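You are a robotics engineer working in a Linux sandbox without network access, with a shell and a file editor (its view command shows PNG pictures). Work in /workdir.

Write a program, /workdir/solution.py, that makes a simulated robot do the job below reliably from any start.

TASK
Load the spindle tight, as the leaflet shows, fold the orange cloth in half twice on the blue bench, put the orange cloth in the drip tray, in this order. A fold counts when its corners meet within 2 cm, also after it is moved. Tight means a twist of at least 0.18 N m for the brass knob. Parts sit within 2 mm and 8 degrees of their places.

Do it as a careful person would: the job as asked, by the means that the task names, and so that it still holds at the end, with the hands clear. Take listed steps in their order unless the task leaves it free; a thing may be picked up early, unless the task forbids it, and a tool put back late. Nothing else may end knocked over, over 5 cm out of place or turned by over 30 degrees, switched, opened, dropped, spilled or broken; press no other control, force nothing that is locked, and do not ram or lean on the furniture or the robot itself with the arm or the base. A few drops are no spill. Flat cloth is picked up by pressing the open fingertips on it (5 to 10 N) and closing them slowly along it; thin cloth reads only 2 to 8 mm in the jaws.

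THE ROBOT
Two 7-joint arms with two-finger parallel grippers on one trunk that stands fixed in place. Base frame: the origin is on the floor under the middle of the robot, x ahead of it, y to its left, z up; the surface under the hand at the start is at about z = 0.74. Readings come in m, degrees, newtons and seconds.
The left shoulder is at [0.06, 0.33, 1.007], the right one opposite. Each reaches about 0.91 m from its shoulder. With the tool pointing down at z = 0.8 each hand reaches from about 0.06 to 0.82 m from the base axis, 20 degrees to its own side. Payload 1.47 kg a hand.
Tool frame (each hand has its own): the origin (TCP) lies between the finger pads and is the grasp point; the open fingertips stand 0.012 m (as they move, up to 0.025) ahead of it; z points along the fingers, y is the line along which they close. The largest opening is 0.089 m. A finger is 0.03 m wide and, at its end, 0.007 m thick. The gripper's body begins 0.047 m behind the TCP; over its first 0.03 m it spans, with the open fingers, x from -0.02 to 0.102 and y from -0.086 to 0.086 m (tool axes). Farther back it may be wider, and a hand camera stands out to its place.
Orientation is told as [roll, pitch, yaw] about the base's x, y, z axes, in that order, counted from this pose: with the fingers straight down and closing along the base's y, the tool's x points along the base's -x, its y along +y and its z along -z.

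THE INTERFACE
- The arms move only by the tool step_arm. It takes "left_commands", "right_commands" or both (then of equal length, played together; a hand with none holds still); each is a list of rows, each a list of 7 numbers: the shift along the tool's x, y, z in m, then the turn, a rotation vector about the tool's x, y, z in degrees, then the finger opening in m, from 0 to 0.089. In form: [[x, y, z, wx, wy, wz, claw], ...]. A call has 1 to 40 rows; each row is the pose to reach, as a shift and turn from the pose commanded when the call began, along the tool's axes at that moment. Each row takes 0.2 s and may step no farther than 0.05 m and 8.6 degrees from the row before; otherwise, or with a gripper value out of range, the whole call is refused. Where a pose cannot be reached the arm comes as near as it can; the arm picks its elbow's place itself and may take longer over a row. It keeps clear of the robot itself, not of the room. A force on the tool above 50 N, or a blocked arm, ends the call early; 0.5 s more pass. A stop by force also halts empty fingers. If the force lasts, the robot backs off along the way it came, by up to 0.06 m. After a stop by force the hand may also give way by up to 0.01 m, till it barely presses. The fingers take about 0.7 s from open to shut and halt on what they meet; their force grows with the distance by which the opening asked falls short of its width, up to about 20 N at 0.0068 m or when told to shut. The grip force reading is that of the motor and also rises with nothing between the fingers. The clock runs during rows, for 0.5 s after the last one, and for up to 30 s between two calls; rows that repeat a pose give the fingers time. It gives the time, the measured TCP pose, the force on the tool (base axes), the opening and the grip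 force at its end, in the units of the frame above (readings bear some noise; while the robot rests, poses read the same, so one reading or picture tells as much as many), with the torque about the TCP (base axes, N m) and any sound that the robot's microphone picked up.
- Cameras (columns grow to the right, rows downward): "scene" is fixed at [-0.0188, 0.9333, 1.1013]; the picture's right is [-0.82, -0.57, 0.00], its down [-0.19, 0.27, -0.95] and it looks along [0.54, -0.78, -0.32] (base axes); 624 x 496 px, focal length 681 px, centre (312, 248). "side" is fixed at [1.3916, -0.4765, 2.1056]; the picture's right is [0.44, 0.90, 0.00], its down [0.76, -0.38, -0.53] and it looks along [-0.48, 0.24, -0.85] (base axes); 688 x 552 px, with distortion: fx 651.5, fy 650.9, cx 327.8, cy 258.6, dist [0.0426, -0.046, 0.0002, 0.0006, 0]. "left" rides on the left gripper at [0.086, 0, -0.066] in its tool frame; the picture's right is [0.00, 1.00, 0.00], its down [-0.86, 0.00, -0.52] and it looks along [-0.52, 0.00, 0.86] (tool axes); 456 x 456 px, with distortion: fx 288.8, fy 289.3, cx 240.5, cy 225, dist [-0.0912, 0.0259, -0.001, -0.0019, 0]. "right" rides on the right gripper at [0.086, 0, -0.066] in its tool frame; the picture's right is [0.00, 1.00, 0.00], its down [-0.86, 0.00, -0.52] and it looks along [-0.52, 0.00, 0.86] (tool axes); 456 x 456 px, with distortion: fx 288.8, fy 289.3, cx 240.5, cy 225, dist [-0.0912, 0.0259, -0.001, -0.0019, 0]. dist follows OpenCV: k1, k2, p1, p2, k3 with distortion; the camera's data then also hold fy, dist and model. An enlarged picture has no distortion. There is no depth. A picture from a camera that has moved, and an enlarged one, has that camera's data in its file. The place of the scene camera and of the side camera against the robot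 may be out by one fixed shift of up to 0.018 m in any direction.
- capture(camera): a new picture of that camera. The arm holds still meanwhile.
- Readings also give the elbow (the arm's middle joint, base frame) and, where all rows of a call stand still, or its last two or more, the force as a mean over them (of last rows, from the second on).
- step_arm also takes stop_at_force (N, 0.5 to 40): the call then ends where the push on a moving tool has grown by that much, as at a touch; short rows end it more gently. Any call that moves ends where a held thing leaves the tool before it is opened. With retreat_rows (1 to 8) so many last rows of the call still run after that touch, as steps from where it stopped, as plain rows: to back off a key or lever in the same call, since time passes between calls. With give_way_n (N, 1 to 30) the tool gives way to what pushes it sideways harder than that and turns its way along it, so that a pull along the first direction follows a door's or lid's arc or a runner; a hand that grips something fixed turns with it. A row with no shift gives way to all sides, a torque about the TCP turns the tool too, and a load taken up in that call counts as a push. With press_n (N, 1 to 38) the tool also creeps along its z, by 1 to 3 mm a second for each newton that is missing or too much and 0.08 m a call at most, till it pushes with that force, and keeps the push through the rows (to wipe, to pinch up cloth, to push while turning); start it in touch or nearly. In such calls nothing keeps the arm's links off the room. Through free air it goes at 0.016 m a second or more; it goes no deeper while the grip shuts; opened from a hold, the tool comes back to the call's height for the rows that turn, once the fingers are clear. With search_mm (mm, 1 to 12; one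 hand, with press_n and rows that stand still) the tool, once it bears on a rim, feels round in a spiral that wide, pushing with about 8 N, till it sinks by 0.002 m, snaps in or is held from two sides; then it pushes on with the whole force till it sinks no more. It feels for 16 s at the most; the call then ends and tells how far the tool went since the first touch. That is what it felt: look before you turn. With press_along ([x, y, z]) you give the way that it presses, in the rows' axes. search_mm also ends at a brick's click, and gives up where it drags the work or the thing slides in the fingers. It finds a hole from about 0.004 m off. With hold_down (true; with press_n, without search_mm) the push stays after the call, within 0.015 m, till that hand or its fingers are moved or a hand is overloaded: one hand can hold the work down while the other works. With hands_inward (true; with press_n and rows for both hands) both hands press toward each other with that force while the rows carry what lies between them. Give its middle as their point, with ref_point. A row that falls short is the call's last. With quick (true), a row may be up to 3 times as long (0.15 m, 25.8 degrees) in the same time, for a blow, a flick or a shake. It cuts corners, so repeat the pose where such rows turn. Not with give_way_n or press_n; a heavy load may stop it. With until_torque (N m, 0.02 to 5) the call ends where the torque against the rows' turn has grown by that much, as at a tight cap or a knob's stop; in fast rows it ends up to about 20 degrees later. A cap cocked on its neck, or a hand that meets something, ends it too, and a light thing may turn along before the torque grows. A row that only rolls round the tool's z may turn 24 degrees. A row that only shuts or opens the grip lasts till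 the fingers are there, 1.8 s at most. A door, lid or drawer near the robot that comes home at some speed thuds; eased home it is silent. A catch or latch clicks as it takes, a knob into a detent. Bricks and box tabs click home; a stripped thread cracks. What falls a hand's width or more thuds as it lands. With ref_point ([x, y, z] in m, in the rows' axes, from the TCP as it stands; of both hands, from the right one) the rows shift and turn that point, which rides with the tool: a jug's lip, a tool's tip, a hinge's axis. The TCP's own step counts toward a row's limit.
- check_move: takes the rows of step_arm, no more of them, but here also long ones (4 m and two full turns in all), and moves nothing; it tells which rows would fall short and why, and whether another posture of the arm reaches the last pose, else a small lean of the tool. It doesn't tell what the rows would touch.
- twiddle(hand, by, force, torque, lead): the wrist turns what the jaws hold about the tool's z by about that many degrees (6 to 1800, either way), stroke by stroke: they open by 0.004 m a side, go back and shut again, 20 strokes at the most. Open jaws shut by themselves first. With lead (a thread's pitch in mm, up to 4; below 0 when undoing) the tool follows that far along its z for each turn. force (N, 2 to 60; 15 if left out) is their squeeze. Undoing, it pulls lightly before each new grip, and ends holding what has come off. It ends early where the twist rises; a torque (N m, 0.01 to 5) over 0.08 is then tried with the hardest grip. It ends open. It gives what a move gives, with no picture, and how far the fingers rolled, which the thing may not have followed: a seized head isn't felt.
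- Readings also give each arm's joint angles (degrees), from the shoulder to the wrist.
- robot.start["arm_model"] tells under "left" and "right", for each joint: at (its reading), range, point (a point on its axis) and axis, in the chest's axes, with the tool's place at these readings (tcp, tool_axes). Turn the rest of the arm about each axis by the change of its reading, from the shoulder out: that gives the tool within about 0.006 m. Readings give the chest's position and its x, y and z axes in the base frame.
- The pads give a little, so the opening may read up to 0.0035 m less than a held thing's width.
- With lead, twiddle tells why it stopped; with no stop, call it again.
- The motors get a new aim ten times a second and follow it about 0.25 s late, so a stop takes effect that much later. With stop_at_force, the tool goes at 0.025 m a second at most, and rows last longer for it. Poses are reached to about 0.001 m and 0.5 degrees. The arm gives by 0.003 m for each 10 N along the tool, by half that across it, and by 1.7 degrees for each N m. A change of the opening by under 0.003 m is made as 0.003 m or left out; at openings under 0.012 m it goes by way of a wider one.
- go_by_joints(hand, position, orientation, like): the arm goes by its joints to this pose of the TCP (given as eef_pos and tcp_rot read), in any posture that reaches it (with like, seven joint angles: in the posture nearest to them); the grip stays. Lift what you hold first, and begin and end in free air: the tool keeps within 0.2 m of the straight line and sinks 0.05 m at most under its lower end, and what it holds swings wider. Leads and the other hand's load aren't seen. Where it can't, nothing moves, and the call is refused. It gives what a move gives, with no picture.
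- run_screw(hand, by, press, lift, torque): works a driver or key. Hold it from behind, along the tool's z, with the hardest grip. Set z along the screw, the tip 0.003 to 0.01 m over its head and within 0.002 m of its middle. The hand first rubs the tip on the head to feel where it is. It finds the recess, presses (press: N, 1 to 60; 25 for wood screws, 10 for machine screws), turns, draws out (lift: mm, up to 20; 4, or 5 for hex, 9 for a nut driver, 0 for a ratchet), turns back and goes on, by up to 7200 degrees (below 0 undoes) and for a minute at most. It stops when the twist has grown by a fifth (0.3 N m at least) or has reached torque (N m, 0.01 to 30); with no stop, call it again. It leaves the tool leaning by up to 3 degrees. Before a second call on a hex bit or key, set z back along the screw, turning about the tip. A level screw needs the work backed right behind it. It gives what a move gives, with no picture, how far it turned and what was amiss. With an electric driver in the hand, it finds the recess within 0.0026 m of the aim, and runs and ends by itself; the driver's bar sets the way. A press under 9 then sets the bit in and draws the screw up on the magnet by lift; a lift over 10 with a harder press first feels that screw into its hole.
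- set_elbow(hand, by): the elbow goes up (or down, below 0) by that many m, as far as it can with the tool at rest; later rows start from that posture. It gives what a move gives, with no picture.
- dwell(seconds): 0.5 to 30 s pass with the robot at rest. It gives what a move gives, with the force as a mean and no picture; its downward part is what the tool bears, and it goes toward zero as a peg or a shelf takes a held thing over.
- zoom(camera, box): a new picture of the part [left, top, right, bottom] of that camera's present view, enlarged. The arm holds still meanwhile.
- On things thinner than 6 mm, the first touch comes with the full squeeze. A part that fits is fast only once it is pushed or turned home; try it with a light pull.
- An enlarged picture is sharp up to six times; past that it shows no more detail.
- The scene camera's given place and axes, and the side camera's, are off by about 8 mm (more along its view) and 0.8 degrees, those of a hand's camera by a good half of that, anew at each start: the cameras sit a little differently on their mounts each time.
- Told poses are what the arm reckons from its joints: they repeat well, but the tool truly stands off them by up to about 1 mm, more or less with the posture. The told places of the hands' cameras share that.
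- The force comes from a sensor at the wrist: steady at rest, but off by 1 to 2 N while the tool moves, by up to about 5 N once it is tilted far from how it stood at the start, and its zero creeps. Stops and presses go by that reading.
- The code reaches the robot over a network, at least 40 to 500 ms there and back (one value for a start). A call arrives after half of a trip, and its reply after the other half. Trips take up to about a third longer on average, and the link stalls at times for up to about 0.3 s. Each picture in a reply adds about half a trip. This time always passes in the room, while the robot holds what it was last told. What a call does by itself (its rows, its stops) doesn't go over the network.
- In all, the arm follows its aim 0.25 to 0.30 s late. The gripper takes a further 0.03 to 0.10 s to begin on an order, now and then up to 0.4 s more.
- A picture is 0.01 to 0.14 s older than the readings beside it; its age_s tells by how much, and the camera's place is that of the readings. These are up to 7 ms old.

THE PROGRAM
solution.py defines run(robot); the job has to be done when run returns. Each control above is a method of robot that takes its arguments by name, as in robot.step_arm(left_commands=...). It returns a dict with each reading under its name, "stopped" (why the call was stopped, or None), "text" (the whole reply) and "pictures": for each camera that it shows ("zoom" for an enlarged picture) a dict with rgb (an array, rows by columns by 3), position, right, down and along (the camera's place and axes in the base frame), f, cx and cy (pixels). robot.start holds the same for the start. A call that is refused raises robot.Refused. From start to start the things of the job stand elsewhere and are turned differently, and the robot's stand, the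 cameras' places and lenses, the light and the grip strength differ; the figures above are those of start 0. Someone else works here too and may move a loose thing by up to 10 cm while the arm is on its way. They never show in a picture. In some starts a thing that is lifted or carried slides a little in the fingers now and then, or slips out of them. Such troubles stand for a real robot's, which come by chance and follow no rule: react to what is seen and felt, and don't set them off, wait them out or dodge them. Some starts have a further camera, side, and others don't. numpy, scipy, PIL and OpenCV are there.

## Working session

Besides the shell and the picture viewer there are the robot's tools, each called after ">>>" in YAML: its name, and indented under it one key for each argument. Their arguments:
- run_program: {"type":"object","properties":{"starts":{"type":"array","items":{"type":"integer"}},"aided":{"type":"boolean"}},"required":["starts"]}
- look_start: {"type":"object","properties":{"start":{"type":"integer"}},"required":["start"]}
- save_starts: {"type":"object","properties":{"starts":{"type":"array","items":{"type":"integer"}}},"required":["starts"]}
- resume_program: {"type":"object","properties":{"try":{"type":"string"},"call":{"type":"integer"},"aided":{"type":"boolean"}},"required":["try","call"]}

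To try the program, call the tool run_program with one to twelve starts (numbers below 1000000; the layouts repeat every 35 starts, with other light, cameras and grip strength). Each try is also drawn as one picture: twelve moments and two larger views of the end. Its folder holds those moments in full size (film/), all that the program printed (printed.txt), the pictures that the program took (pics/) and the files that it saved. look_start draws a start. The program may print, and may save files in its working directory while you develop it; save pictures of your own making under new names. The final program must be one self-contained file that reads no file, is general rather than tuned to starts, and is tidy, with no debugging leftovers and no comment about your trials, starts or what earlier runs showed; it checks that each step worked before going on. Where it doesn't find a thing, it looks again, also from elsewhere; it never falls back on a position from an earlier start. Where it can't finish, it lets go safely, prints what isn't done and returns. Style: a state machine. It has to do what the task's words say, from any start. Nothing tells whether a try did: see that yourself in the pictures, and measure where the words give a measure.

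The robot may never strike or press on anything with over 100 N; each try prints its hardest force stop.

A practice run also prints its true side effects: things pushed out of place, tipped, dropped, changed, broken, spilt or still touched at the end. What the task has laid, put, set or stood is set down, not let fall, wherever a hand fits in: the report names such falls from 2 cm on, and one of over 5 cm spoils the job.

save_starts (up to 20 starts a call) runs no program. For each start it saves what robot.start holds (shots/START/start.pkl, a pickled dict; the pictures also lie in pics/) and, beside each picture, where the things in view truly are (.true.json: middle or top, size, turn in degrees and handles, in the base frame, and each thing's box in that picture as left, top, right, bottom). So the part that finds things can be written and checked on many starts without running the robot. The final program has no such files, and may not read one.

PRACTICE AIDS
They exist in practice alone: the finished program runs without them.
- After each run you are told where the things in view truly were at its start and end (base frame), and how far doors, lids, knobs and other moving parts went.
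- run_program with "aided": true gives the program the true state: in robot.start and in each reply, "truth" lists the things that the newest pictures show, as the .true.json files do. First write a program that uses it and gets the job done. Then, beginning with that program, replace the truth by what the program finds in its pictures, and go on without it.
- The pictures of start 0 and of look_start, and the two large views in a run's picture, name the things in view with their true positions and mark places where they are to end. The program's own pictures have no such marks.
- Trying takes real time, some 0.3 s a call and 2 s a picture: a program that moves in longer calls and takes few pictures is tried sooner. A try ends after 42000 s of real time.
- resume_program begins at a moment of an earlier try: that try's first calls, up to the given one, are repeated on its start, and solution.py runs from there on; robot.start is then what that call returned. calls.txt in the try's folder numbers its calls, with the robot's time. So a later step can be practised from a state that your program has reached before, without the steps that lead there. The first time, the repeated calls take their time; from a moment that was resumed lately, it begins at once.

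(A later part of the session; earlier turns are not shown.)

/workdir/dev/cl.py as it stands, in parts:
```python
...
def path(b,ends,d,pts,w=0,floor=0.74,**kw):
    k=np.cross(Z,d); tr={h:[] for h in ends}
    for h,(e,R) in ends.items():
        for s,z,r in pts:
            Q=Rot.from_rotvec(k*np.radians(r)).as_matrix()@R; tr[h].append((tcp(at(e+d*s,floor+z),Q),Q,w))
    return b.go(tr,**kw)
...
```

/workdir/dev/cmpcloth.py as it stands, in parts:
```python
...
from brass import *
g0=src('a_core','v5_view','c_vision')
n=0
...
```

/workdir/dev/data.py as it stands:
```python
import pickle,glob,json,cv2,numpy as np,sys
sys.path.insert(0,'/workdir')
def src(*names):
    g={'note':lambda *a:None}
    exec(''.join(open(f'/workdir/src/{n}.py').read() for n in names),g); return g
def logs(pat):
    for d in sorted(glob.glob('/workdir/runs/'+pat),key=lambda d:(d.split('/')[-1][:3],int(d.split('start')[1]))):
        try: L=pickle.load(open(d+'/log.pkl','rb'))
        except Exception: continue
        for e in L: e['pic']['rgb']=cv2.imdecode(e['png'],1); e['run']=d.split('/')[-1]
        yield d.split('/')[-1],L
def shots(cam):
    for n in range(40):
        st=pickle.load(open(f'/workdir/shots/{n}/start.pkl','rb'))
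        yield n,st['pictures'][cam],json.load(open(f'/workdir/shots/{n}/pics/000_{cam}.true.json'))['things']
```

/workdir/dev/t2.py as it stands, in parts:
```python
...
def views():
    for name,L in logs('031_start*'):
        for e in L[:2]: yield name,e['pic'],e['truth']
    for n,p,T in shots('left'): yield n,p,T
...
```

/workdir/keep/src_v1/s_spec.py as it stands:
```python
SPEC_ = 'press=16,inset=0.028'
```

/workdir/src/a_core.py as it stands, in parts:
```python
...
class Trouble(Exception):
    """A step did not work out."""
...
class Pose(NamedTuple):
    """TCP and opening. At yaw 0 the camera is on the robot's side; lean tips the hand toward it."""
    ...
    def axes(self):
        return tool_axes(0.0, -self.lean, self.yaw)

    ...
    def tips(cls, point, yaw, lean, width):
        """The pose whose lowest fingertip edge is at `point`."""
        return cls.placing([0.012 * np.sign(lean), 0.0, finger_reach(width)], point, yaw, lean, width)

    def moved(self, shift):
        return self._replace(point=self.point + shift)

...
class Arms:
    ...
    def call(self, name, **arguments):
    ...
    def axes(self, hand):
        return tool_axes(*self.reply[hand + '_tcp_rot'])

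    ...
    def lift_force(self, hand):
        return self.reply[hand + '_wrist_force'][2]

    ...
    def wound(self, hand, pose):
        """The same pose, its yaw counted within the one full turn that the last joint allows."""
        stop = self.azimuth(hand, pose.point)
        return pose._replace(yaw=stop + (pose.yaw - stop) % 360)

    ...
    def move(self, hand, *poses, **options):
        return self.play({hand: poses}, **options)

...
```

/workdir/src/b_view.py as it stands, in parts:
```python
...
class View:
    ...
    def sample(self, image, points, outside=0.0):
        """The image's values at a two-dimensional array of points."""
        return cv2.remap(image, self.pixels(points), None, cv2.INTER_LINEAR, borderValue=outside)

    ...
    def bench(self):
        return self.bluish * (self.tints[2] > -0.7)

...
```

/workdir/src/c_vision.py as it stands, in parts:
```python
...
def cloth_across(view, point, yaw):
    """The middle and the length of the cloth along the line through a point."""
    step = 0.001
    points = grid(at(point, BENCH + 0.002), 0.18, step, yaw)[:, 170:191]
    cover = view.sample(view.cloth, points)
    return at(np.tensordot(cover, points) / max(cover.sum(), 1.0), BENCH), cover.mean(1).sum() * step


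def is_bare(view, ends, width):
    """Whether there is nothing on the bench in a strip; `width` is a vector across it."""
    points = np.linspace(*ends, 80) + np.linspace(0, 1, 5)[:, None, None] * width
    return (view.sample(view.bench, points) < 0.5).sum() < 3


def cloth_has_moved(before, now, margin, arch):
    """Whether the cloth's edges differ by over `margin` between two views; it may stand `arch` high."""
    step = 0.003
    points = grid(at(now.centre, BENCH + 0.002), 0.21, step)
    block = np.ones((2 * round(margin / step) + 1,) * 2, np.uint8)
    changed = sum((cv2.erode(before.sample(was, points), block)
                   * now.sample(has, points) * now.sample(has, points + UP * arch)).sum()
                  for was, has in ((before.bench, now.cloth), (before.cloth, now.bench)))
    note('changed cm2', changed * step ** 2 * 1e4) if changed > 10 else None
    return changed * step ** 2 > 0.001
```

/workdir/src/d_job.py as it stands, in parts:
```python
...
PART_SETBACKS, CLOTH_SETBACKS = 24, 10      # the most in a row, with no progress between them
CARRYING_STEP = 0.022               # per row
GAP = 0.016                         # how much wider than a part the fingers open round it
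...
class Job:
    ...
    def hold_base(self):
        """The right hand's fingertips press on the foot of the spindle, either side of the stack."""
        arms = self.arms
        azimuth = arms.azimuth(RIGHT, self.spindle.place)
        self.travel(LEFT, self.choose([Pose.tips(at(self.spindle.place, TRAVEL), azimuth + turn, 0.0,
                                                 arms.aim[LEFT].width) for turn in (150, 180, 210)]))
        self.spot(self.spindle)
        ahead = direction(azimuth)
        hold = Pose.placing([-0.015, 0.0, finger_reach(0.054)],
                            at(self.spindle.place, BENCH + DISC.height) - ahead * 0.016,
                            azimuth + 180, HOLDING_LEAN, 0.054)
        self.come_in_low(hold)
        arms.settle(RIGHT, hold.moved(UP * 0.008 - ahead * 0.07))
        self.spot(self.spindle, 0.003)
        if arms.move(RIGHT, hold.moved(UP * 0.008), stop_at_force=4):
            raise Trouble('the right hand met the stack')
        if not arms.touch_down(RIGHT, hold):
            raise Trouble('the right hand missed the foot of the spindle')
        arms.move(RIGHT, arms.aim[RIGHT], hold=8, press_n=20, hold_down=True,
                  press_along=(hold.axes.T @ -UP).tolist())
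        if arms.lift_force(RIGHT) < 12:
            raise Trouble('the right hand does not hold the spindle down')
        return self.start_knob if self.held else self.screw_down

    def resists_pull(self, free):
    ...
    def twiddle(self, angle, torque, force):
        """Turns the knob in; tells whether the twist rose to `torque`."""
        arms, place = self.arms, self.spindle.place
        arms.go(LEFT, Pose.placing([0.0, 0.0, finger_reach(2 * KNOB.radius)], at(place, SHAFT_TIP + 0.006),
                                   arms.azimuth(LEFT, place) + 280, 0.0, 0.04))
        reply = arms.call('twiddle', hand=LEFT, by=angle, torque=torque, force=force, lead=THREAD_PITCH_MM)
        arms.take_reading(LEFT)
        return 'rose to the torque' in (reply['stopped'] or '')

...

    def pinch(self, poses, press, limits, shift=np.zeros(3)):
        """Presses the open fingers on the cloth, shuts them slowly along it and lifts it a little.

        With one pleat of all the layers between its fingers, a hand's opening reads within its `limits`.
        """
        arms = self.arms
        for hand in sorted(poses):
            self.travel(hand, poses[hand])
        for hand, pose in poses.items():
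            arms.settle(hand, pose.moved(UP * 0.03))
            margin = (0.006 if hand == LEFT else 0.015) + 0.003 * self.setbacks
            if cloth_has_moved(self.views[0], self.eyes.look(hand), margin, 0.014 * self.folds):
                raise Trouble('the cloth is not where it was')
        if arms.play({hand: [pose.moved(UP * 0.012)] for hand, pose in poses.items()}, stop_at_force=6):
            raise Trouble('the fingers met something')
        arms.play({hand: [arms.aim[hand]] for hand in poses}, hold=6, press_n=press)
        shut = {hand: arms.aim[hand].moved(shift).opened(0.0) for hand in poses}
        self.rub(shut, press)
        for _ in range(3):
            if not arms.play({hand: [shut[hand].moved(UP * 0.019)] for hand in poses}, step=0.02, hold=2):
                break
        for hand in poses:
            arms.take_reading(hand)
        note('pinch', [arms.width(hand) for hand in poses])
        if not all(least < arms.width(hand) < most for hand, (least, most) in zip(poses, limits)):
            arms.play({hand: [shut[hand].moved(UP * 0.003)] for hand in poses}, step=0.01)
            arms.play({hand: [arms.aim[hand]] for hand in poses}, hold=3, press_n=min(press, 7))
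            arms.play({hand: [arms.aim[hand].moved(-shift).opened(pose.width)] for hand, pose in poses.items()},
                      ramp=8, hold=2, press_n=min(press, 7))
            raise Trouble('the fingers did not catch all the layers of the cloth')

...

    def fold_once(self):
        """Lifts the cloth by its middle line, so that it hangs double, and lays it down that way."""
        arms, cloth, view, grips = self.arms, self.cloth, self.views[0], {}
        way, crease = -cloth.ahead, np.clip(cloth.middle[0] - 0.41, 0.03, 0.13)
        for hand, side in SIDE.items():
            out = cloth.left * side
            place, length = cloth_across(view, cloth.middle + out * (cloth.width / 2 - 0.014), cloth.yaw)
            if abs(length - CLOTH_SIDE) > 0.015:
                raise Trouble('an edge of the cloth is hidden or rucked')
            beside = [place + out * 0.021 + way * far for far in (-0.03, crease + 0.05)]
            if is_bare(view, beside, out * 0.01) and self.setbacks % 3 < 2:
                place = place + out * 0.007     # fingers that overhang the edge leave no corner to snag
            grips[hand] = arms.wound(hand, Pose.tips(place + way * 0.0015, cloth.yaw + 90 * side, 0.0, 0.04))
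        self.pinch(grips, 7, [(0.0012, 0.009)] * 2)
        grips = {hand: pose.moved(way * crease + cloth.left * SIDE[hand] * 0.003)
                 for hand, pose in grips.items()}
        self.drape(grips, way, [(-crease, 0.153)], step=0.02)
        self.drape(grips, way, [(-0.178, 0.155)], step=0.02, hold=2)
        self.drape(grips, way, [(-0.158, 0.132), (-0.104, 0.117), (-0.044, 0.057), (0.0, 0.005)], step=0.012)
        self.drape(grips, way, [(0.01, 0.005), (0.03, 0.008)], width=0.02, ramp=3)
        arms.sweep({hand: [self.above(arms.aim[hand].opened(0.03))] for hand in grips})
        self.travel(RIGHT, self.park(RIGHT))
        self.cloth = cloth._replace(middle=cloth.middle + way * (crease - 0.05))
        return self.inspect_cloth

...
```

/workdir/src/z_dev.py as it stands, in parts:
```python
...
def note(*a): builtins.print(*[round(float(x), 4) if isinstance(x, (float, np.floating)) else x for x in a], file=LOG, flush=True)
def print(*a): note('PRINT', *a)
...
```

```bash
cd /workdir && cat src/s_v.py src/s_spec.py; cat > /tmp/e.py <<'E'
def edit(p):
    global s,P
    P='/workdir/src/'+p+'.py'; s=open(P).read()
def sub(a,b):
    global s
    assert s.count(a)==1,a; s=s.replace(a,b); open(P,'w').write(s)
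edit('d_job')
sub('''        arms.move(RIGHT, arms.aim[RIGHT], hold=8, press_n=20, hold_down=True,
                  press_along=(hold.axes.T @ -UP).tolist())
        if arms.lift_force(RIGHT) < 12:
            raise Trouble('the right hand does not hold the spindle down')
        return self.start_knob if self.held else self.screw_down
''','''        self.bear_down()
        return self.start_knob if self.held else self.screw_down

    def bear_down(self):
        """Sees to it that the right hand presses the spindle onto the bench."""
        arms, hold = self.arms, self.arms.aim[RIGHT]
        if arms.lift_force(RIGHT) < 15:
            arms.move(RIGHT, hold, hold=8, press_n=20, hold_down=True, press_along=(hold.axes.T @ -UP).tolist())
        if arms.lift_force(RIGHT) < 12:
            raise Trouble('the right hand does not hold the spindle down')
''')
sub('''        reply = arms.call('twiddle',''','''        self.bear_down()
        reply = arms.call('twiddle',''')
sub('''    def pinch(self, poses, press, limits, shift=np.zeros(3)):
        """Presses the open fingers on the cloth, shuts them slowly along it and lifts it a little.

        With one pleat of all the layers between its fingers, a hand's opening reads within its `limits`.
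        """
        arms = self.arms
''','''    def press_on_cloth(self, poses, press):
        arms = self.arms
''')
sub('''hold=6, press_n=press)
''','''hold=6, press_n=press)

    def pinch(self, poses, press, limits, shift=np.zeros(3)):
        """Presses the open fingers on the cloth, shuts them slowly along it and lifts it a little.

        With one pleat of all the layers between its fingers, a hand's opening reads within its `limits`.
        """
        arms = self.arms
        self.press_on_cloth(poses, press)
''')
a=s.index('    def fold_once'); b=s.index('        self.pinch(grips, 7,')
sub(s[a:b],'''    def draw_aside(self, hand, far):
        """Slides the flat cloth toward one hand's side, under that hand's open fingers."""
        arms, cloth, out = self.arms, self.cloth, self.cloth.left * SIDE[hand]
        pose = Pose.tips(cloth.middle + out * (cloth.width / 2 - 0.025), cloth.yaw + 90 * SIDE[hand], 0.0, 0.08)
        self.press_on_cloth({hand: arms.wound(hand, pose)}, 5)
        self.rub({hand: arms.aim[hand].moved(out * far)}, 5)

    def fold_once(self):
        """Lifts the cloth by its middle line, so that it hangs double, and lays it down that way."""
        arms, cloth, view, grips, room = self.arms, self.cloth, self.views[0], {}, {}
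        way, crease = -cloth.ahead, np.clip(cloth.middle[0] - 0.41, 0.03, 0.13)
        for hand, side in SIDE.items():
            out = cloth.left * side
            place, length = cloth_across(view, cloth.middle + out * (cloth.width / 2 - 0.014), cloth.yaw)
            if abs(length - CLOTH_SIDE) > 0.015:
                raise Trouble('an edge of the cloth is hidden or rucked')
            room[hand] = room_beside(view, [place + out * 0.014 + way * far for far in (-0.03, crease + 0.05)], out)
            if room[hand] > FINGER_ROOM and self.setbacks % 4 < 3:
                place = place + out * 0.007     # fingers that overhang the edge leave no corner to snag
            grips[hand] = arms.wound(hand, Pose.tips(place + way * 0.0015, cloth.yaw + 90 * side, 0.0, 0.04))
        least, most = sorted(room.values())
        note('room', room)
        if least < FINGER_ROOM < (least + most) / 2 - 0.003 and self.setbacks < 4:
            self.draw_aside(max(room, key=room.get), min(0.025, (most - least) / 2))
            return self.recover
''')
sub('''CARRYING_STEP = 0.022 ''','''FINGER_ROOM = 0.018                 # beside the cloth, for fingers that overhang its edge
CARRYING_STEP = 0.022 ''')
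edit('c_vision')
a=s.index('def is_bare'); b=s.index('def cloth_has_moved')
sub(s[a:b],'''def room_beside(view, ends, out):
    """How far the bench is bare beside the cloth's edge between two points."""
    gaps = np.arange(0.007, 0.07, 0.002)
    taken = (view.sample(view.bench, np.linspace(*ends, 80) + gaps[:, None, None] * out) < 0.5).sum(1) > 1
    return gaps[taken].min(initial=gaps[-1])


''')
E
python3 /tmp/e.py; ./bld a_core b_view c_vision d_job z_dev s_cloth; cat lh; python3 -c "
print([1120+l+35*k for k,l in enumerate([2,10,26,31,12,1,8,21,10,2,17,28])])"
```

```text
TABLE_ = {(0.5386, 0.3348, 1.002, 0.4284, -0.176, 1.0799): 'i=28', (0.4831, 0.2276, 1.0009, 0.431, -0.1687, 1.0501): 'i=34', (0.4298, 0.1717, 1.0637, 0.4389, -0.147, 1.01): 'i=22', (0.4453, 0.2349, 1.0784, 0.3729, -0.1186, 1.0793): 'i=10', (0.3826, 0.2604, 1.0871, 0.4516, -0.1026, 1.0092): 'i=28,off=-4', (0.4215, 0.1913, 1.0418, 0.3761, -0.1092, 1.0869): 'i=34,off=-4', (0.4724, 0.2656, 1.0184, 0.4365, -0.1524, 0.9936): 'i=16,off=-4', (0.4113, 0.2118, 1.0551, 0.4945, -0.2015, 0.9959): 'i=22,off=-4', (0.3907, 0.2479, 1.0819, 0.4481, -0.1146, 0.9857): 'i=16,off=2', (0.4208, 0.1919, 1.028, 0.4462, -0.1226, 1.0085): 'i=16,off=4', (0.4174, 0.1986, 1.0761, 0.4232, -0.1871, 1.0667): 'i=16,off=-2', (0.4569, 0.277, 0.9944, 0.4338, -0.1602, 1.0261): 'i=10,off=1'}
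def variant_(job):
    s = job.arms.robot.start; k = np.r_[s['left_eef_pos'], s['right_eef_pos']]
    return TABLE_[min(TABLE_, key=lambda t: np.abs(k - t).max())]
VARIANTS_ = ['side=0.0', 'side=0.004', 'side=0.008', 'side=-0.004', 'side=0.004,press=13', 'side=0.004,wf=0.05']
#!/bin/bash
# lh RUN: cloth summary
for d in /workdir/runs/$1_*; do echo "${d##*start}: $(grep '^pinch\|^hem\|^cloth' $d/dbg.txt | sed 's/^cloth.*size \[\([0-9]*\)\.[0-9], \([0-9]*\).*near \([0-9]*\) far \([0-9]*\)/(\1x\2 \3)/; s/pinch \[0\.0\([0-9]*\), 0\.0\([0-9]*\)\]/\1|\2/; s/pinch \[0\.0\([0-9]*\)\]/\1/; s/, /,/g' | tr '\n' ' ') $(grep '^cloth' $d/dbg.txt | tail -1 | sed 's/.*far/far/')"; done
[1122, 1165, 1216, 1256, 1272, 1296, 1338, 1386, 1410, 1437, 1487, 1533]
```

>>> run_program:
  starts: [1122,1130,516,1151,1132,1141]
  aided: true

```text
start 1122: the program ran to its end; ended at 220 s after 123 calls; force stops 0; side effects: none; picture: runs/120_start1122/film.png
truly, at the start (base frame, m): dipping spindle middle [0.548, 0.15, 0.795], turned 102.0 degrees; white spacer middle [0.549, 0.277, 0.747], turned -178.0 degrees; large stator middle [0.662, 0.201, 0.75], turned -27.0 degrees; white spacer middle [0.702, 0.383, 0.747], turned 164.0 degrees; medium stator middle [0.458, 0.221, 0.748], turned -178.0 degrees; white spacer middle [0.545, 0.374, 0.747], turned 70.0 degrees; small stator middle [0.347, 0.154, 0.747], turned 149.0 degrees; brass knob middle [0.451, 0.156, 0.751], turned 81.0 degrees; orange cloth middle [0.573, -0.084, 0.741], its own corners [[0.421, 0.057, 0.741], [0.428, -0.232, 0.741], [0.725, -0.225, 0.741], [0.716, 0.059, 0.741]], 100% lying open; blue bench top [0.65, -0.05, 0.74], turned -90.0 degrees; drip tray top [0.621, -0.349, 0.744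], turned -91.0 degrees; drip tray middle [0.621, -0.349, 0.75], turned -91.0 degrees
truly, at the end (base frame, m): dipping spindle middle [0.548, 0.15, 0.795], turned 102.0 degrees; white spacer middle [0.549, 0.277, 0.747], turned -178.0 degrees; large stator middle [0.662, 0.201, 0.75], turned -27.0 degrees; white spacer middle [0.702, 0.383, 0.747], turned 164.0 degrees; medium stator middle [0.458, 0.221, 0.748], turned -178.0 degrees; white spacer middle [0.545, 0.374, 0.747], turned 70.0 degrees; small stator middle [0.347, 0.154, 0.747], turned 149.0 degrees; brass knob middle [0.451, 0.156, 0.751], turned 81.0 degrees; orange cloth middle [0.62, -0.357, 0.748], its own corners [[0.69, -0.285, 0.749], [0.686, -0.285, 0.747], [0.688, -0.292, 0.745], [0.687, -0.288, 0.75]], 26% lying open; blue bench top [0.65, -0.05, 0.74], turned -90.0 degrees; drip tray top [0.621, -0.349, 0.744], turned -91.0 degrees; drip tray middle [0.621, -0.349, 0.75], turned -91.0 degrees

start 1130: the program ran to its end; ended at 377 s after 230 calls; force stops 0; side effects: none; picture: runs/120_start1130/film.png
truly, at the start (base frame, m): dipping spindle middle [0.512, 0.092, 0.795], turned 5.0 degrees; white spacer middle [0.487, 0.429, 0.747], turned -30.0 degrees; large stator middle [0.527, 0.356, 0.75], turned 94.0 degrees; white spacer middle [0.418, 0.199, 0.747], turned 179.0 degrees; medium stator middle [0.665, 0.217, 0.748], turned -137.0 degrees; white spacer middle [0.578, 0.076, 0.747], turned 177.0 degrees; small stator middle [0.622, 0.289, 0.747], turned -6.0 degrees; brass knob middle [0.665, 0.111, 0.751], turned 67.0 degrees; orange cloth middle [0.6, -0.112, 0.741], its own corners [[0.434, 0.013, 0.741], [0.472, -0.276, 0.741], [0.766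, -0.237, 0.741], [0.727, 0.044, 0.741]], 100% lying open; blue bench top [0.7, -0.1, 0.74], turned -90.0 degrees; drip tray top [0.54, -0.395, 0.744], turned -75.0 degrees; drip tray middle [0.54, -0.395, 0.75], turned -75.0 degrees
truly, at the end (base frame, m): dipping spindle middle [0.512, 0.092, 0.795], turned 5.0 degrees; white spacer middle [0.487, 0.429, 0.747], turned -30.0 degrees; large stator middle [0.527, 0.356, 0.75], turned 94.0 degrees; white spacer middle [0.418, 0.199, 0.747], turned 179.0 degrees; medium stator middle [0.665, 0.217, 0.748], turned -137.0 degrees; white spacer middle [0.578, 0.076, 0.747], turned 177.0 degrees; small stator middle [0.622, 0.289, 0.747], turned -6.0 degrees; brass knob middle [0.665, 0.111, 0.751], turned 67.0 degrees; orange cloth middle [0.6, -0.112, 0.741], its own corners [[0.434, 0.013, 0.741], [0.472, -0.276, 0.741], [0.766, -0.237, 0.741], [0.727, 0.044, 0.741]], 100% lying open; blue bench top [0.7, -0.1, 0.74], turned -90.0 degrees; drip tray top [0.54, -0.395, 0.744], turned -75.0 degrees; leaflet middle [0.847, 0.212, 0.873], turned -88.0 degrees; drip tray middle [0.54, -0.395, 0.75], turned -75.0 degrees

start 516: the program ran to its end; ended at 270 s after 125 calls; force stops 0; side effects: none; picture: runs/120_start516/film.png
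truly, at the start (base frame, m): dipping spindle middle [0.593, 0.109, 0.795], turned -146.0 degrees; white spacer middle [0.559, 0.201, 0.747], turned 96.0 degrees; large stator middle [0.471, 0.25, 0.75], turned -134.0 degrees; white spacer middle [0.48, 0.145, 0.747], turned -62.0 degrees; medium stator middle [0.63, 0.276, 0.748], turned -77.0 degrees; white spacer middle [0.401, 0.242, 0.747], turned 39.0 degrees; small stator middle [0.402, 0.151, 0.747], turned 98.0 degrees; brass knob middle [0.351, 0.421, 0.751], turned -159.0 degrees; orange cloth middle [0.502, -0.145, 0.741], its own corners [[0.347, -0.007, 0.741], [0.36, -0.296, 0.741], [0.658, -0.282, 0.741], [0.641, 0.001, 0.741]], 100% lying open; blue bench top [0.6, -0.1, 0.74], turned -90.0 degrees; drip tray top [0.414, -0.419, 0.744], turned -97.0 degrees; drip tray middle [0.414, -0.419, 0.75], turned -97.0 degrees; leaflet middle [0.798, 0.203, 0.873], turned -84.0 degrees
truly, at the end (base frame, m): dipping spindle middle [0.593, 0.109, 0.795], turned -146.0 degrees; white spacer middle [0.559, 0.201, 0.747], turned 96.0 degrees; large stator middle [0.471, 0.25, 0.75], turned -134.0 degrees; white spacer middle [0.48, 0.145, 0.747], turned -62.0 degrees; medium stator middle [0.63, 0.276, 0.748], turned -77.0 degrees; white spacer middle [0.401, 0.242, 0.747], turned 39.0 degrees; small stator middle [0.402, 0.151, 0.747], turned 98.0 degrees; brass knob middle [0.351, 0.421, 0.751], turned -159.0 degrees; orange cloth middle [0.415, -0.417, 0.748], its own corners [[0.493, -0.354, 0.748], [0.49, -0.354, 0.746], [0.495, -0.364, 0.745], [0.492, -0.359, 0.75]], 26% lying open; blue bench top [0.6, -0.1, 0.74], turned -90.0 degrees; drip tray top [0.414, -0.419, 0.744], turned -97.0 degrees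; drip tray middle [0.414, -0.419, 0.75], turned -97.0 degrees

start 1151: the program ran to its end; ended at 193 s after 108 calls; force stops 0; side effects: none; picture: runs/120_start1151/film.png
truly, at the start (base frame, m): dipping spindle middle [0.373, 0.436, 0.795], turned 19.0 degrees; white spacer middle [0.583, 0.433, 0.747], turned 55.0 degrees; large stator middle [0.527, 0.159, 0.75], turned -33.0 degrees; white spacer middle [0.526, 0.266, 0.747], turned 124.0 degrees; medium stator middle [0.519, 0.378, 0.748], turned -105.0 degrees; white spacer middle [0.676, 0.103, 0.747], turned -177.0 degrees; small stator middle [0.466, 0.265, 0.747], turned 48.0 degrees; brass knob middle [0.579, 0.311, 0.751], turned 109.0 degrees; orange cloth middle [0.56, -0.088, 0.741], its own corners [[0.388, 0.027, 0.741], [0.44, -0.256, 0.741], [0.733, -0.203, 0.741], [0.679, 0.075, 0.741]], 100% lying open; blue bench top [0.65, -0.05, 0.74], turned -90.0 degrees; drip tray top [0.509, -0.398, 0.744], turned -64.0 degrees; leaflet middle [0.84, 0.213, 0.873], turned -90.0 degrees
truly, at the end (base frame, m): dipping spindle middle [0.373, 0.436, 0.795], turned 19.0 degrees; white spacer middle [0.583, 0.433, 0.747], turned 55.0 degrees; large stator middle [0.527, 0.159, 0.75], turned -33.0 degrees; white spacer middle [0.526, 0.266, 0.747], turned 124.0 degrees; medium stator middle [0.519, 0.378, 0.748], turned -105.0 degrees; white spacer middle [0.676, 0.103, 0.747], turned -177.0 degrees; small stator middle [0.466, 0.265, 0.747], turned 48.0 degrees; brass knob middle [0.579, 0.311, 0.751], turned 109.0 degrees; orange cloth middle [0.515, -0.403, 0.748], its own corners [[0.553, -0.31, 0.748], [0.551, -0.313, 0.746], [0.559, -0.32, 0.745], [0.551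, -0.314, 0.75]], 26% lying open; blue bench top [0.65, -0.05, 0.74], turned -90.0 degrees; drip tray top [0.509, -0.398, 0.744], turned -64.0 degrees; drip tray middle [0.509, -0.398, 0.75], turned -64.0 degrees

start 1132: the program ran to its end; ended at 212 s after 120 calls; force stops 0; side effects: none; picture: runs/120_start1132/film.png
truly, at the start (base frame, m): dipping spindle middle [0.573, 0.119, 0.795], turned -86.0 degrees; white spacer middle [0.47, 0.13, 0.747], turned 95.0 degrees; large stator middle [0.391, 0.093, 0.75], turned -129.0 degrees; white spacer middle [0.559, 0.225, 0.747], turned -155.0 degrees; medium stator middle [0.49, 0.323, 0.748], turned 53.0 degrees; white spacer middle [0.505, 0.167, 0.747], turned -25.0 degrees; small stator middle [0.449, 0.215, 0.747], turned 164.0 degrees; brass knob middle [0.338, 0.381, 0.751], turned 173.0 degrees; orange cloth middle [0.485, -0.119, 0.741], its own corners [[0.353, 0.041, 0.741], [0.321, -0.246, 0.741], [0.617, -0.279, 0.741], [0.646, 0.003, 0.741]], 100% lying open; blue bench top [0.6, -0.1, 0.74], turned -90.0 degrees; drip tray top [0.527, -0.396, 0.744], turned -89.0 degrees; drip tray middle [0.527, -0.396, 0.75], turned -89.0 degrees; leaflet middle [0.773, 0.238, 0.873], turned -98.0 degrees
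truly, at the end (base frame, m): dipping spindle middle [0.573, 0.119, 0.795], turned -86.0 degrees; white spacer middle [0.47, 0.13, 0.747], turned 95.0 degrees; large stator middle [0.391, 0.093, 0.75], turned -129.0 degrees; white spacer middle [0.559, 0.225, 0.747], turned -155.0 degrees; medium stator middle [0.49, 0.323, 0.748], turned 53.0 degrees; white spacer middle [0.505, 0.167, 0.747], turned -25.0 degrees; small stator middle [0.449, 0.215, 0.747], turned 164.0 degrees; brass knob middle [0.338, 0.381, 0.751], turned 173.0 degrees; orange cloth middle [0.531, -0.402, 0.747], its own corners [[0.601, -0.33, 0.748], [0.599, -0.33, 0.746], [0.601, -0.339, 0.745], [0.6, -0.335, 0.75]], 25% lying open; blue bench top [0.6, -0.1, 0.74], turned -90.0 degrees; drip tray top [0.527, -0.396, 0.744], turned -89.0 degrees; drip tray middle [0.527, -0.396, 0.75], turned -89.0 degrees

start 1141: the program ran to its end; ended at 186 s after 108 calls; force stops 0; side effects: none; picture: runs/120_start1141/film.png
truly, at the start (base frame, m): dipping spindle middle [0.578, 0.078, 0.795], turned -85.0 degrees; white spacer middle [0.424, 0.077, 0.747], turned -66.0 degrees; large stator middle [0.587, 0.183, 0.75], turned -30.0 degrees; white spacer middle [0.549, 0.334, 0.747], turned 18.0 degrees; medium stator middle [0.496, 0.217, 0.748], turned -167.0 degrees; white spacer middle [0.561, 0.242, 0.747], turned 39.0 degrees; small stator middle [0.384, 0.285, 0.747], turned -23.0 degrees; brass knob middle [0.391, 0.225, 0.751], turned -39.0 degrees; orange cloth middle [0.48, -0.182, 0.741], its own corners [[0.338, -0.031, 0.741], [0.325, -0.319, 0.741], [0.623, -0.333, 0.741], [0.632, -0.049, 0.741]], 100% lying open; blue bench top [0.65, -0.15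, 0.74], turned -90.0 degrees; drip tray top [0.6, -0.472, 0.744], turned -106.0 degrees
truly, at the end (base frame, m): dipping spindle middle [0.578, 0.078, 0.795], turned -85.0 degrees; white spacer middle [0.424, 0.077, 0.747], turned -66.0 degrees; large stator middle [0.587, 0.183, 0.75], turned -30.0 degrees; white spacer middle [0.549, 0.334, 0.747], turned 18.0 degrees; medium stator middle [0.496, 0.217, 0.748], turned -167.0 degrees; white spacer middle [0.561, 0.242, 0.747], turned 39.0 degrees; small stator middle [0.384, 0.285, 0.747], turned -23.0 degrees; brass knob middle [0.391, 0.225, 0.751], turned -39.0 degrees; orange cloth middle [0.595, -0.474, 0.748], its own corners [[0.68, -0.42, 0.748], [0.675, -0.42, 0.746], [0.677, -0.428, 0.745], [0.678, -0.423, 0.75]], 27% lying open; blue bench top [0.65, -0.15, 0.74], turned -90.0 degrees; drip tray top [0.6, -0.472, 0.744], turned -106.0 degrees; drip tray middle [0.6, -0.472, 0.75], turned -106.0 degrees
```

```bash
cd /workdir; ./lh 120; ./ls1 120; for d in runs/120_*; do grep -h "^room" $d/dbg.txt | sed 's/np.float64//g; s/\(\.[0-9]\{3\}\)[0-9]*/\1/g' | tr '\n' ' '; grep -h "^cloth" $d/dbg.txt | head -4 | cut -c1-30 | tr '\n' ' '; echo; done
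```

```text
1122: (299x295 289) (299x294 289) (297x299 293) 025|029 (150x298 6) 036|058 (152x152 9) 05 (153x153 6)  far 8
1130: (298x295 291) (299x295 291) (300x296 291) (300x296 291) (299x295 291) (298x294 291) (299x295 291) (299x295 291) (299x295 291) (300x295 291) (299x295 291) (298x295 291)  far 416
1132: (299x294 289) (297x298 294) 024|024 (150x298 6) 036|064 (150x153 15) 06 (144x145 6)  far 9
1141: (300x293 288) (298x293 288) 028|028 (149x298 7) 035|056 (151x153 12) 049 (150x148 7)  far 9
1151: (299x294 288) (300x294 288) 029|026 (149x298 7) 048|051 (149x152 12) 061 (146x146 11)  far 12
516: (300x294 289) (296x298 293) 023|023 (150x298 6) 037|06 (150x152 13) 055 (150x149 8)  far 11
1122: OK;
1130: fold_once: the fingers met something;fold_once: the fingers met something;fold_once: the fingers met something;fold_once: the fingers met something;fold_once: the fingers met something;fold_once: the fingers met something;fold_once: the fingers met something;fold_once: the fingers met something;fold_once: the fingers met something;fold_once: the fingers met something;fold_once: the fingers met something;Not done: the cloth is not folded twice; the cloth is not in the drip tray.;
1132: OK;
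1141: OK;
1151: OK;
516: OK;
room {'left': (0.053), 'right': (0.007)} room {'left': (0.031), 'right': (0.023)} cloth [ 0.575 -0.085] yaw 1 si cloth [ 0.575 -0.084] yaw 0 si cloth [ 0.575 -0.066] yaw 1 si cloth [ 0.506 -0.064] yaw 2 si 
room {'left': (0.031), 'right': (0.007)} room {'left': (0.029), 'right': (0.007)} room {'left': (0.029), 'right': (0.007)} room {'left': (0.029), 'right': (0.007)} room {'left': (0.031), 'right': (0.007)} room {'left': (0.031), 'right': (0.007)} room {'left': (0.029), 'right': (0.007)} room {'left': (0.031), 'right': (0.007)} room {'left': (0.029), 'right': (0.007)} room {'left': (0.029), 'right': (0.007)} room {'left': (0.031), 'right': (0.007)} cloth [ 0.6   -0.115] yaw 7 si cloth [ 0.6   -0.115] yaw 6 si cloth [ 0.6   -0.115] yaw 6 si cloth [ 0.6   -0.115] yaw 6 si 
room {'left': (0.027), 'right': (0.015)} room {'left': (0.021), 'right': (0.019)} cloth [ 0.486 -0.12 ] yaw -7 s cloth [ 0.487 -0.118] yaw -7 s cloth [ 0.467 -0.116] yaw -5 s cloth [ 0.468 -0.088] yaw -4 s 
room {'left': (0.069), 'right': (0.069)} cloth [ 0.481 -0.181] yaw -4 s cloth [ 0.481 -0.18 ] yaw -3 s cloth [ 0.465 -0.179] yaw -2 s cloth [ 0.467 -0.149] yaw 0 si 
room {'left': (0.069), 'right': (0.019)} cloth [ 0.559 -0.089] yaw 10 s cloth [ 0.56  -0.089] yaw 9 si cloth [ 0.488 -0.101] yaw 10 s cloth [ 0.481 -0.073] yaw 9 si 
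room {'left': (0.069), 'right': (0.007)} room {'left': (0.069), 'right': (0.021)} cloth [ 0.503 -0.146] yaw 1 si cloth [ 0.503 -0.125] yaw 3 si cloth [ 0.467 -0.129] yaw 4 si cloth [ 0.465 -0.101] yaw 4 si 
```

```bash
cd /workdir && grep -h "^cloth" runs/120_start1122/dbg.txt runs/120_start516/dbg.txt | cut -c1-150; python3 - <<'E'
import sys; sys.path.insert(0,'/workdir/dev')
from data import *
I=[]
for name,L in logs('120_*'):
    C=[e for e in L if e.get('tag')=='cloth']
    k={'1122':2,'516':1,'1132':1,'1130':1}.get(name[9:])
    if k: I.append(cv2.resize(np.ascontiguousarray(C[k]['pic']['rgb'][20:400,50:430,::-1]),(500,500),interpolation=cv2.INTER_CUBIC))
cv2.imwrite('/tmp/strip.png',np.vstack([np.hstack(I[:2]),np.hstack(I[2:])]))
E
```

```text
cloth [ 0.575 -0.085] yaw 1 size [299.3, 295.0] own [[-152, 145], [-150, -144], [148, -142], [143, 142]] near 289 far 415
cloth [ 0.575 -0.084] yaw 0 size [299.7, 294.6] own [[-152, 142], [-148, -147], [149, -143], [143, 142]] near 289 far 415
cloth [ 0.575 -0.066] yaw 1 size [297.6, 299.3] own [[-150, 147], [-146, -149], [147, -145], [143, 143]] near 293 far 417
cloth [ 0.506 -0.064] yaw 2 size [150.7, 298.5] own [[67, 150], [68, -146], [71, -145], [69, 144]] near 6 far 296
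cloth [ 0.503 -0.036] yaw 1 size [152.2, 152.7] own [[72, 75], [66, 72], [68, 64], [69, 71]] near 9 far 12
cloth [ 0.617 -0.36 ] yaw 0 size [153.6, 153.0] own [[73, 75], [69, 75], [71, 68], [70, 72]] near 6 far 8
cloth [ 0.503 -0.146] yaw 1 size [300.3, 294.6] own [[-152, 143], [-146, -146], [152, -139], [142, 144]] near 289 far 415
cloth [ 0.503 -0.125] yaw 3 size [296.0, 298.1] own [[-148, 148], [-146, -147], [148, -145], [144, 144]] near 293 far 416
cloth [ 0.467 -0.129] yaw 4 size [150.0, 298.4] own [[68, 152], [69, -147], [73, -145], [69, 146]] near 6 far 299
cloth [ 0.465 -0.101] yaw 4 size [150.2, 152.3] own [[69, 77], [65, 74], [73, 60], [69, 72]] near 13 far 17
cloth [ 0.411 -0.415] yaw -9 size [150.3, 149.7] own [[72, 73], [69, 73], [75, 64], [71, 68]] near 8 far 11
```

View /tmp/strip.png

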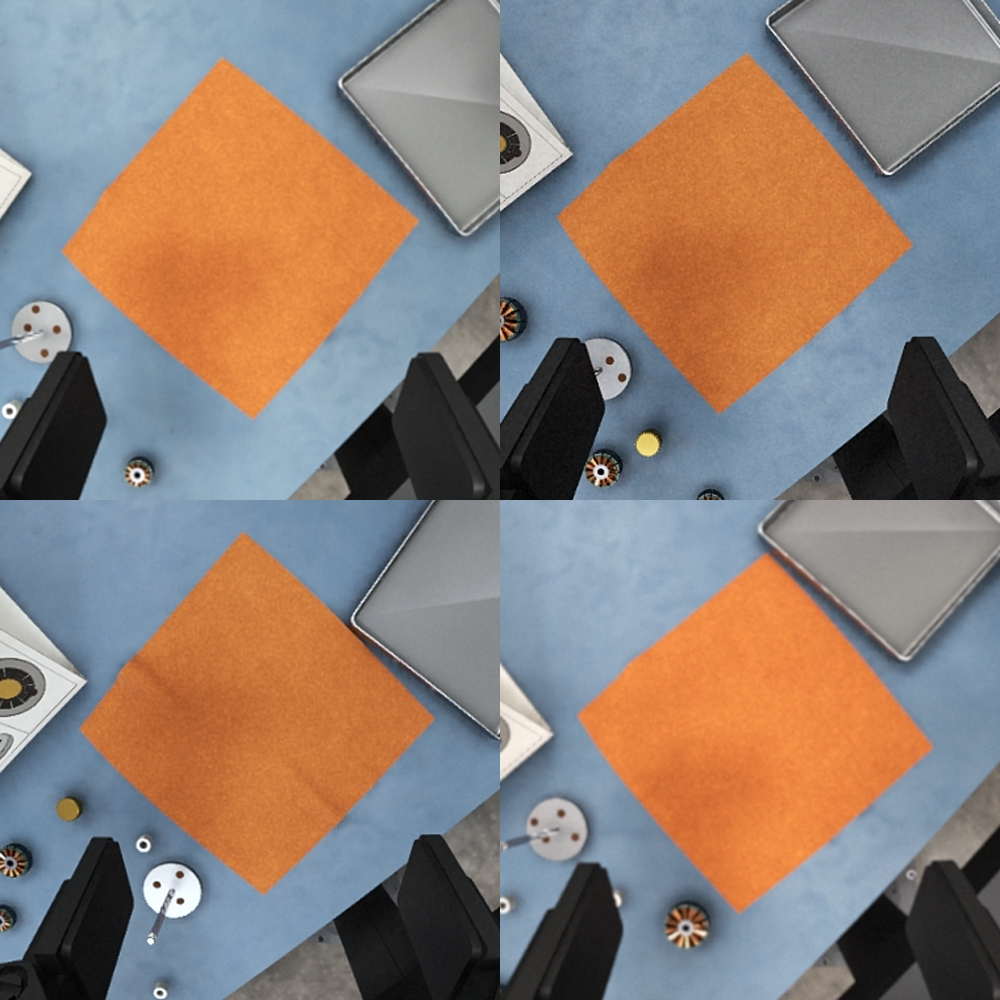

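```bash
cd /workdir && cat > dev/ed2.py <<'E'
class F:
    def __init__(s,p): s.p='/workdir/src/'+p+'.py'; s.s=open(s.p).read()
    def sub(s,a,b):
        assert s.s.count(a)==1,a; s.s=s.s.replace(a,b); open(s.p,'w').write(s.s)
    def span(s,a,b,new):
        i=s.s.index(a); s.sub(s.s[i:s.s.index(b,i)],new)
E
cat > /tmp/e.py <<'E'
import sys; sys.path.insert(0,'/workdir/dev')
from ed2 import F
J=F('d_job')
J.span('    def fold_once','        self.pinch(grips, 7,','''    def fold_once(self):
        """Lifts the cloth by its middle line, so that it hangs double, and lays it down that way.

        The fingers overhang its edges, where there is room, so that their corners do not snag it.
        """
        arms, cloth, view, grips, room = self.arms, self.cloth, self.views[0], {}, {}
        way, crease = -cloth.ahead, np.clip(cloth.middle[0] - 0.41, 0.03, 0.13)
        for hand, side in SIDE.items():
            out = cloth.left * side
            place, length = cloth_across(view, cloth.middle + out * (cloth.width / 2 - 0.014), cloth.yaw)
            if abs(length - CLOTH_SIDE) > 0.015:
                raise Trouble('an edge of the cloth is hidden or rucked')
            edge = place + out * 0.014 + way * 0.0015
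            room[hand] = room_beside(view, [edge + way * far for far in (-0.03, crease + 0.05)], out)
            inset = 0.018 if self.setbacks % 4 == 3 else 0.007 + np.clip(FINGER_ROOM - room[hand], 0, 0.011)
            grips[hand] = arms.wound(hand, Pose.tips(edge - out * inset, cloth.yaw + 90 * side, 0.0, 0.04))
        least, most = sorted(room.values())
        note('room', mm(list(room.values())))
        if least < min(FINGER_ROOM, most - 0.009) and self.setbacks < 4:
            self.draw_aside(max(room, key=room.get), min(0.028, (most - least) / 2))
            return self.recover
''')
J.sub('FINGER_ROOM = 0.018','FINGER_ROOM = 0.016')
V=F('c_vision')
V.sub("    return gaps[taken].min(initial=gaps[-1])","    return 0.0 if taken[0] else gaps[taken].min(initial=gaps[-1])")
E
python3 /tmp/e.py; ./bld a_core b_view c_vision d_job z_dev; cat > lr <<'E'
#!/bin/bash
for d in /workdir/runs/$1_*; do echo -n "${d##*start}: $(grep -h '^room' $d/dbg.txt | sed 's/room //; s/\.0//g' | tr '\n' ' '); "; done; echo
E
chmod +x lr
```

```text
(no output)
```

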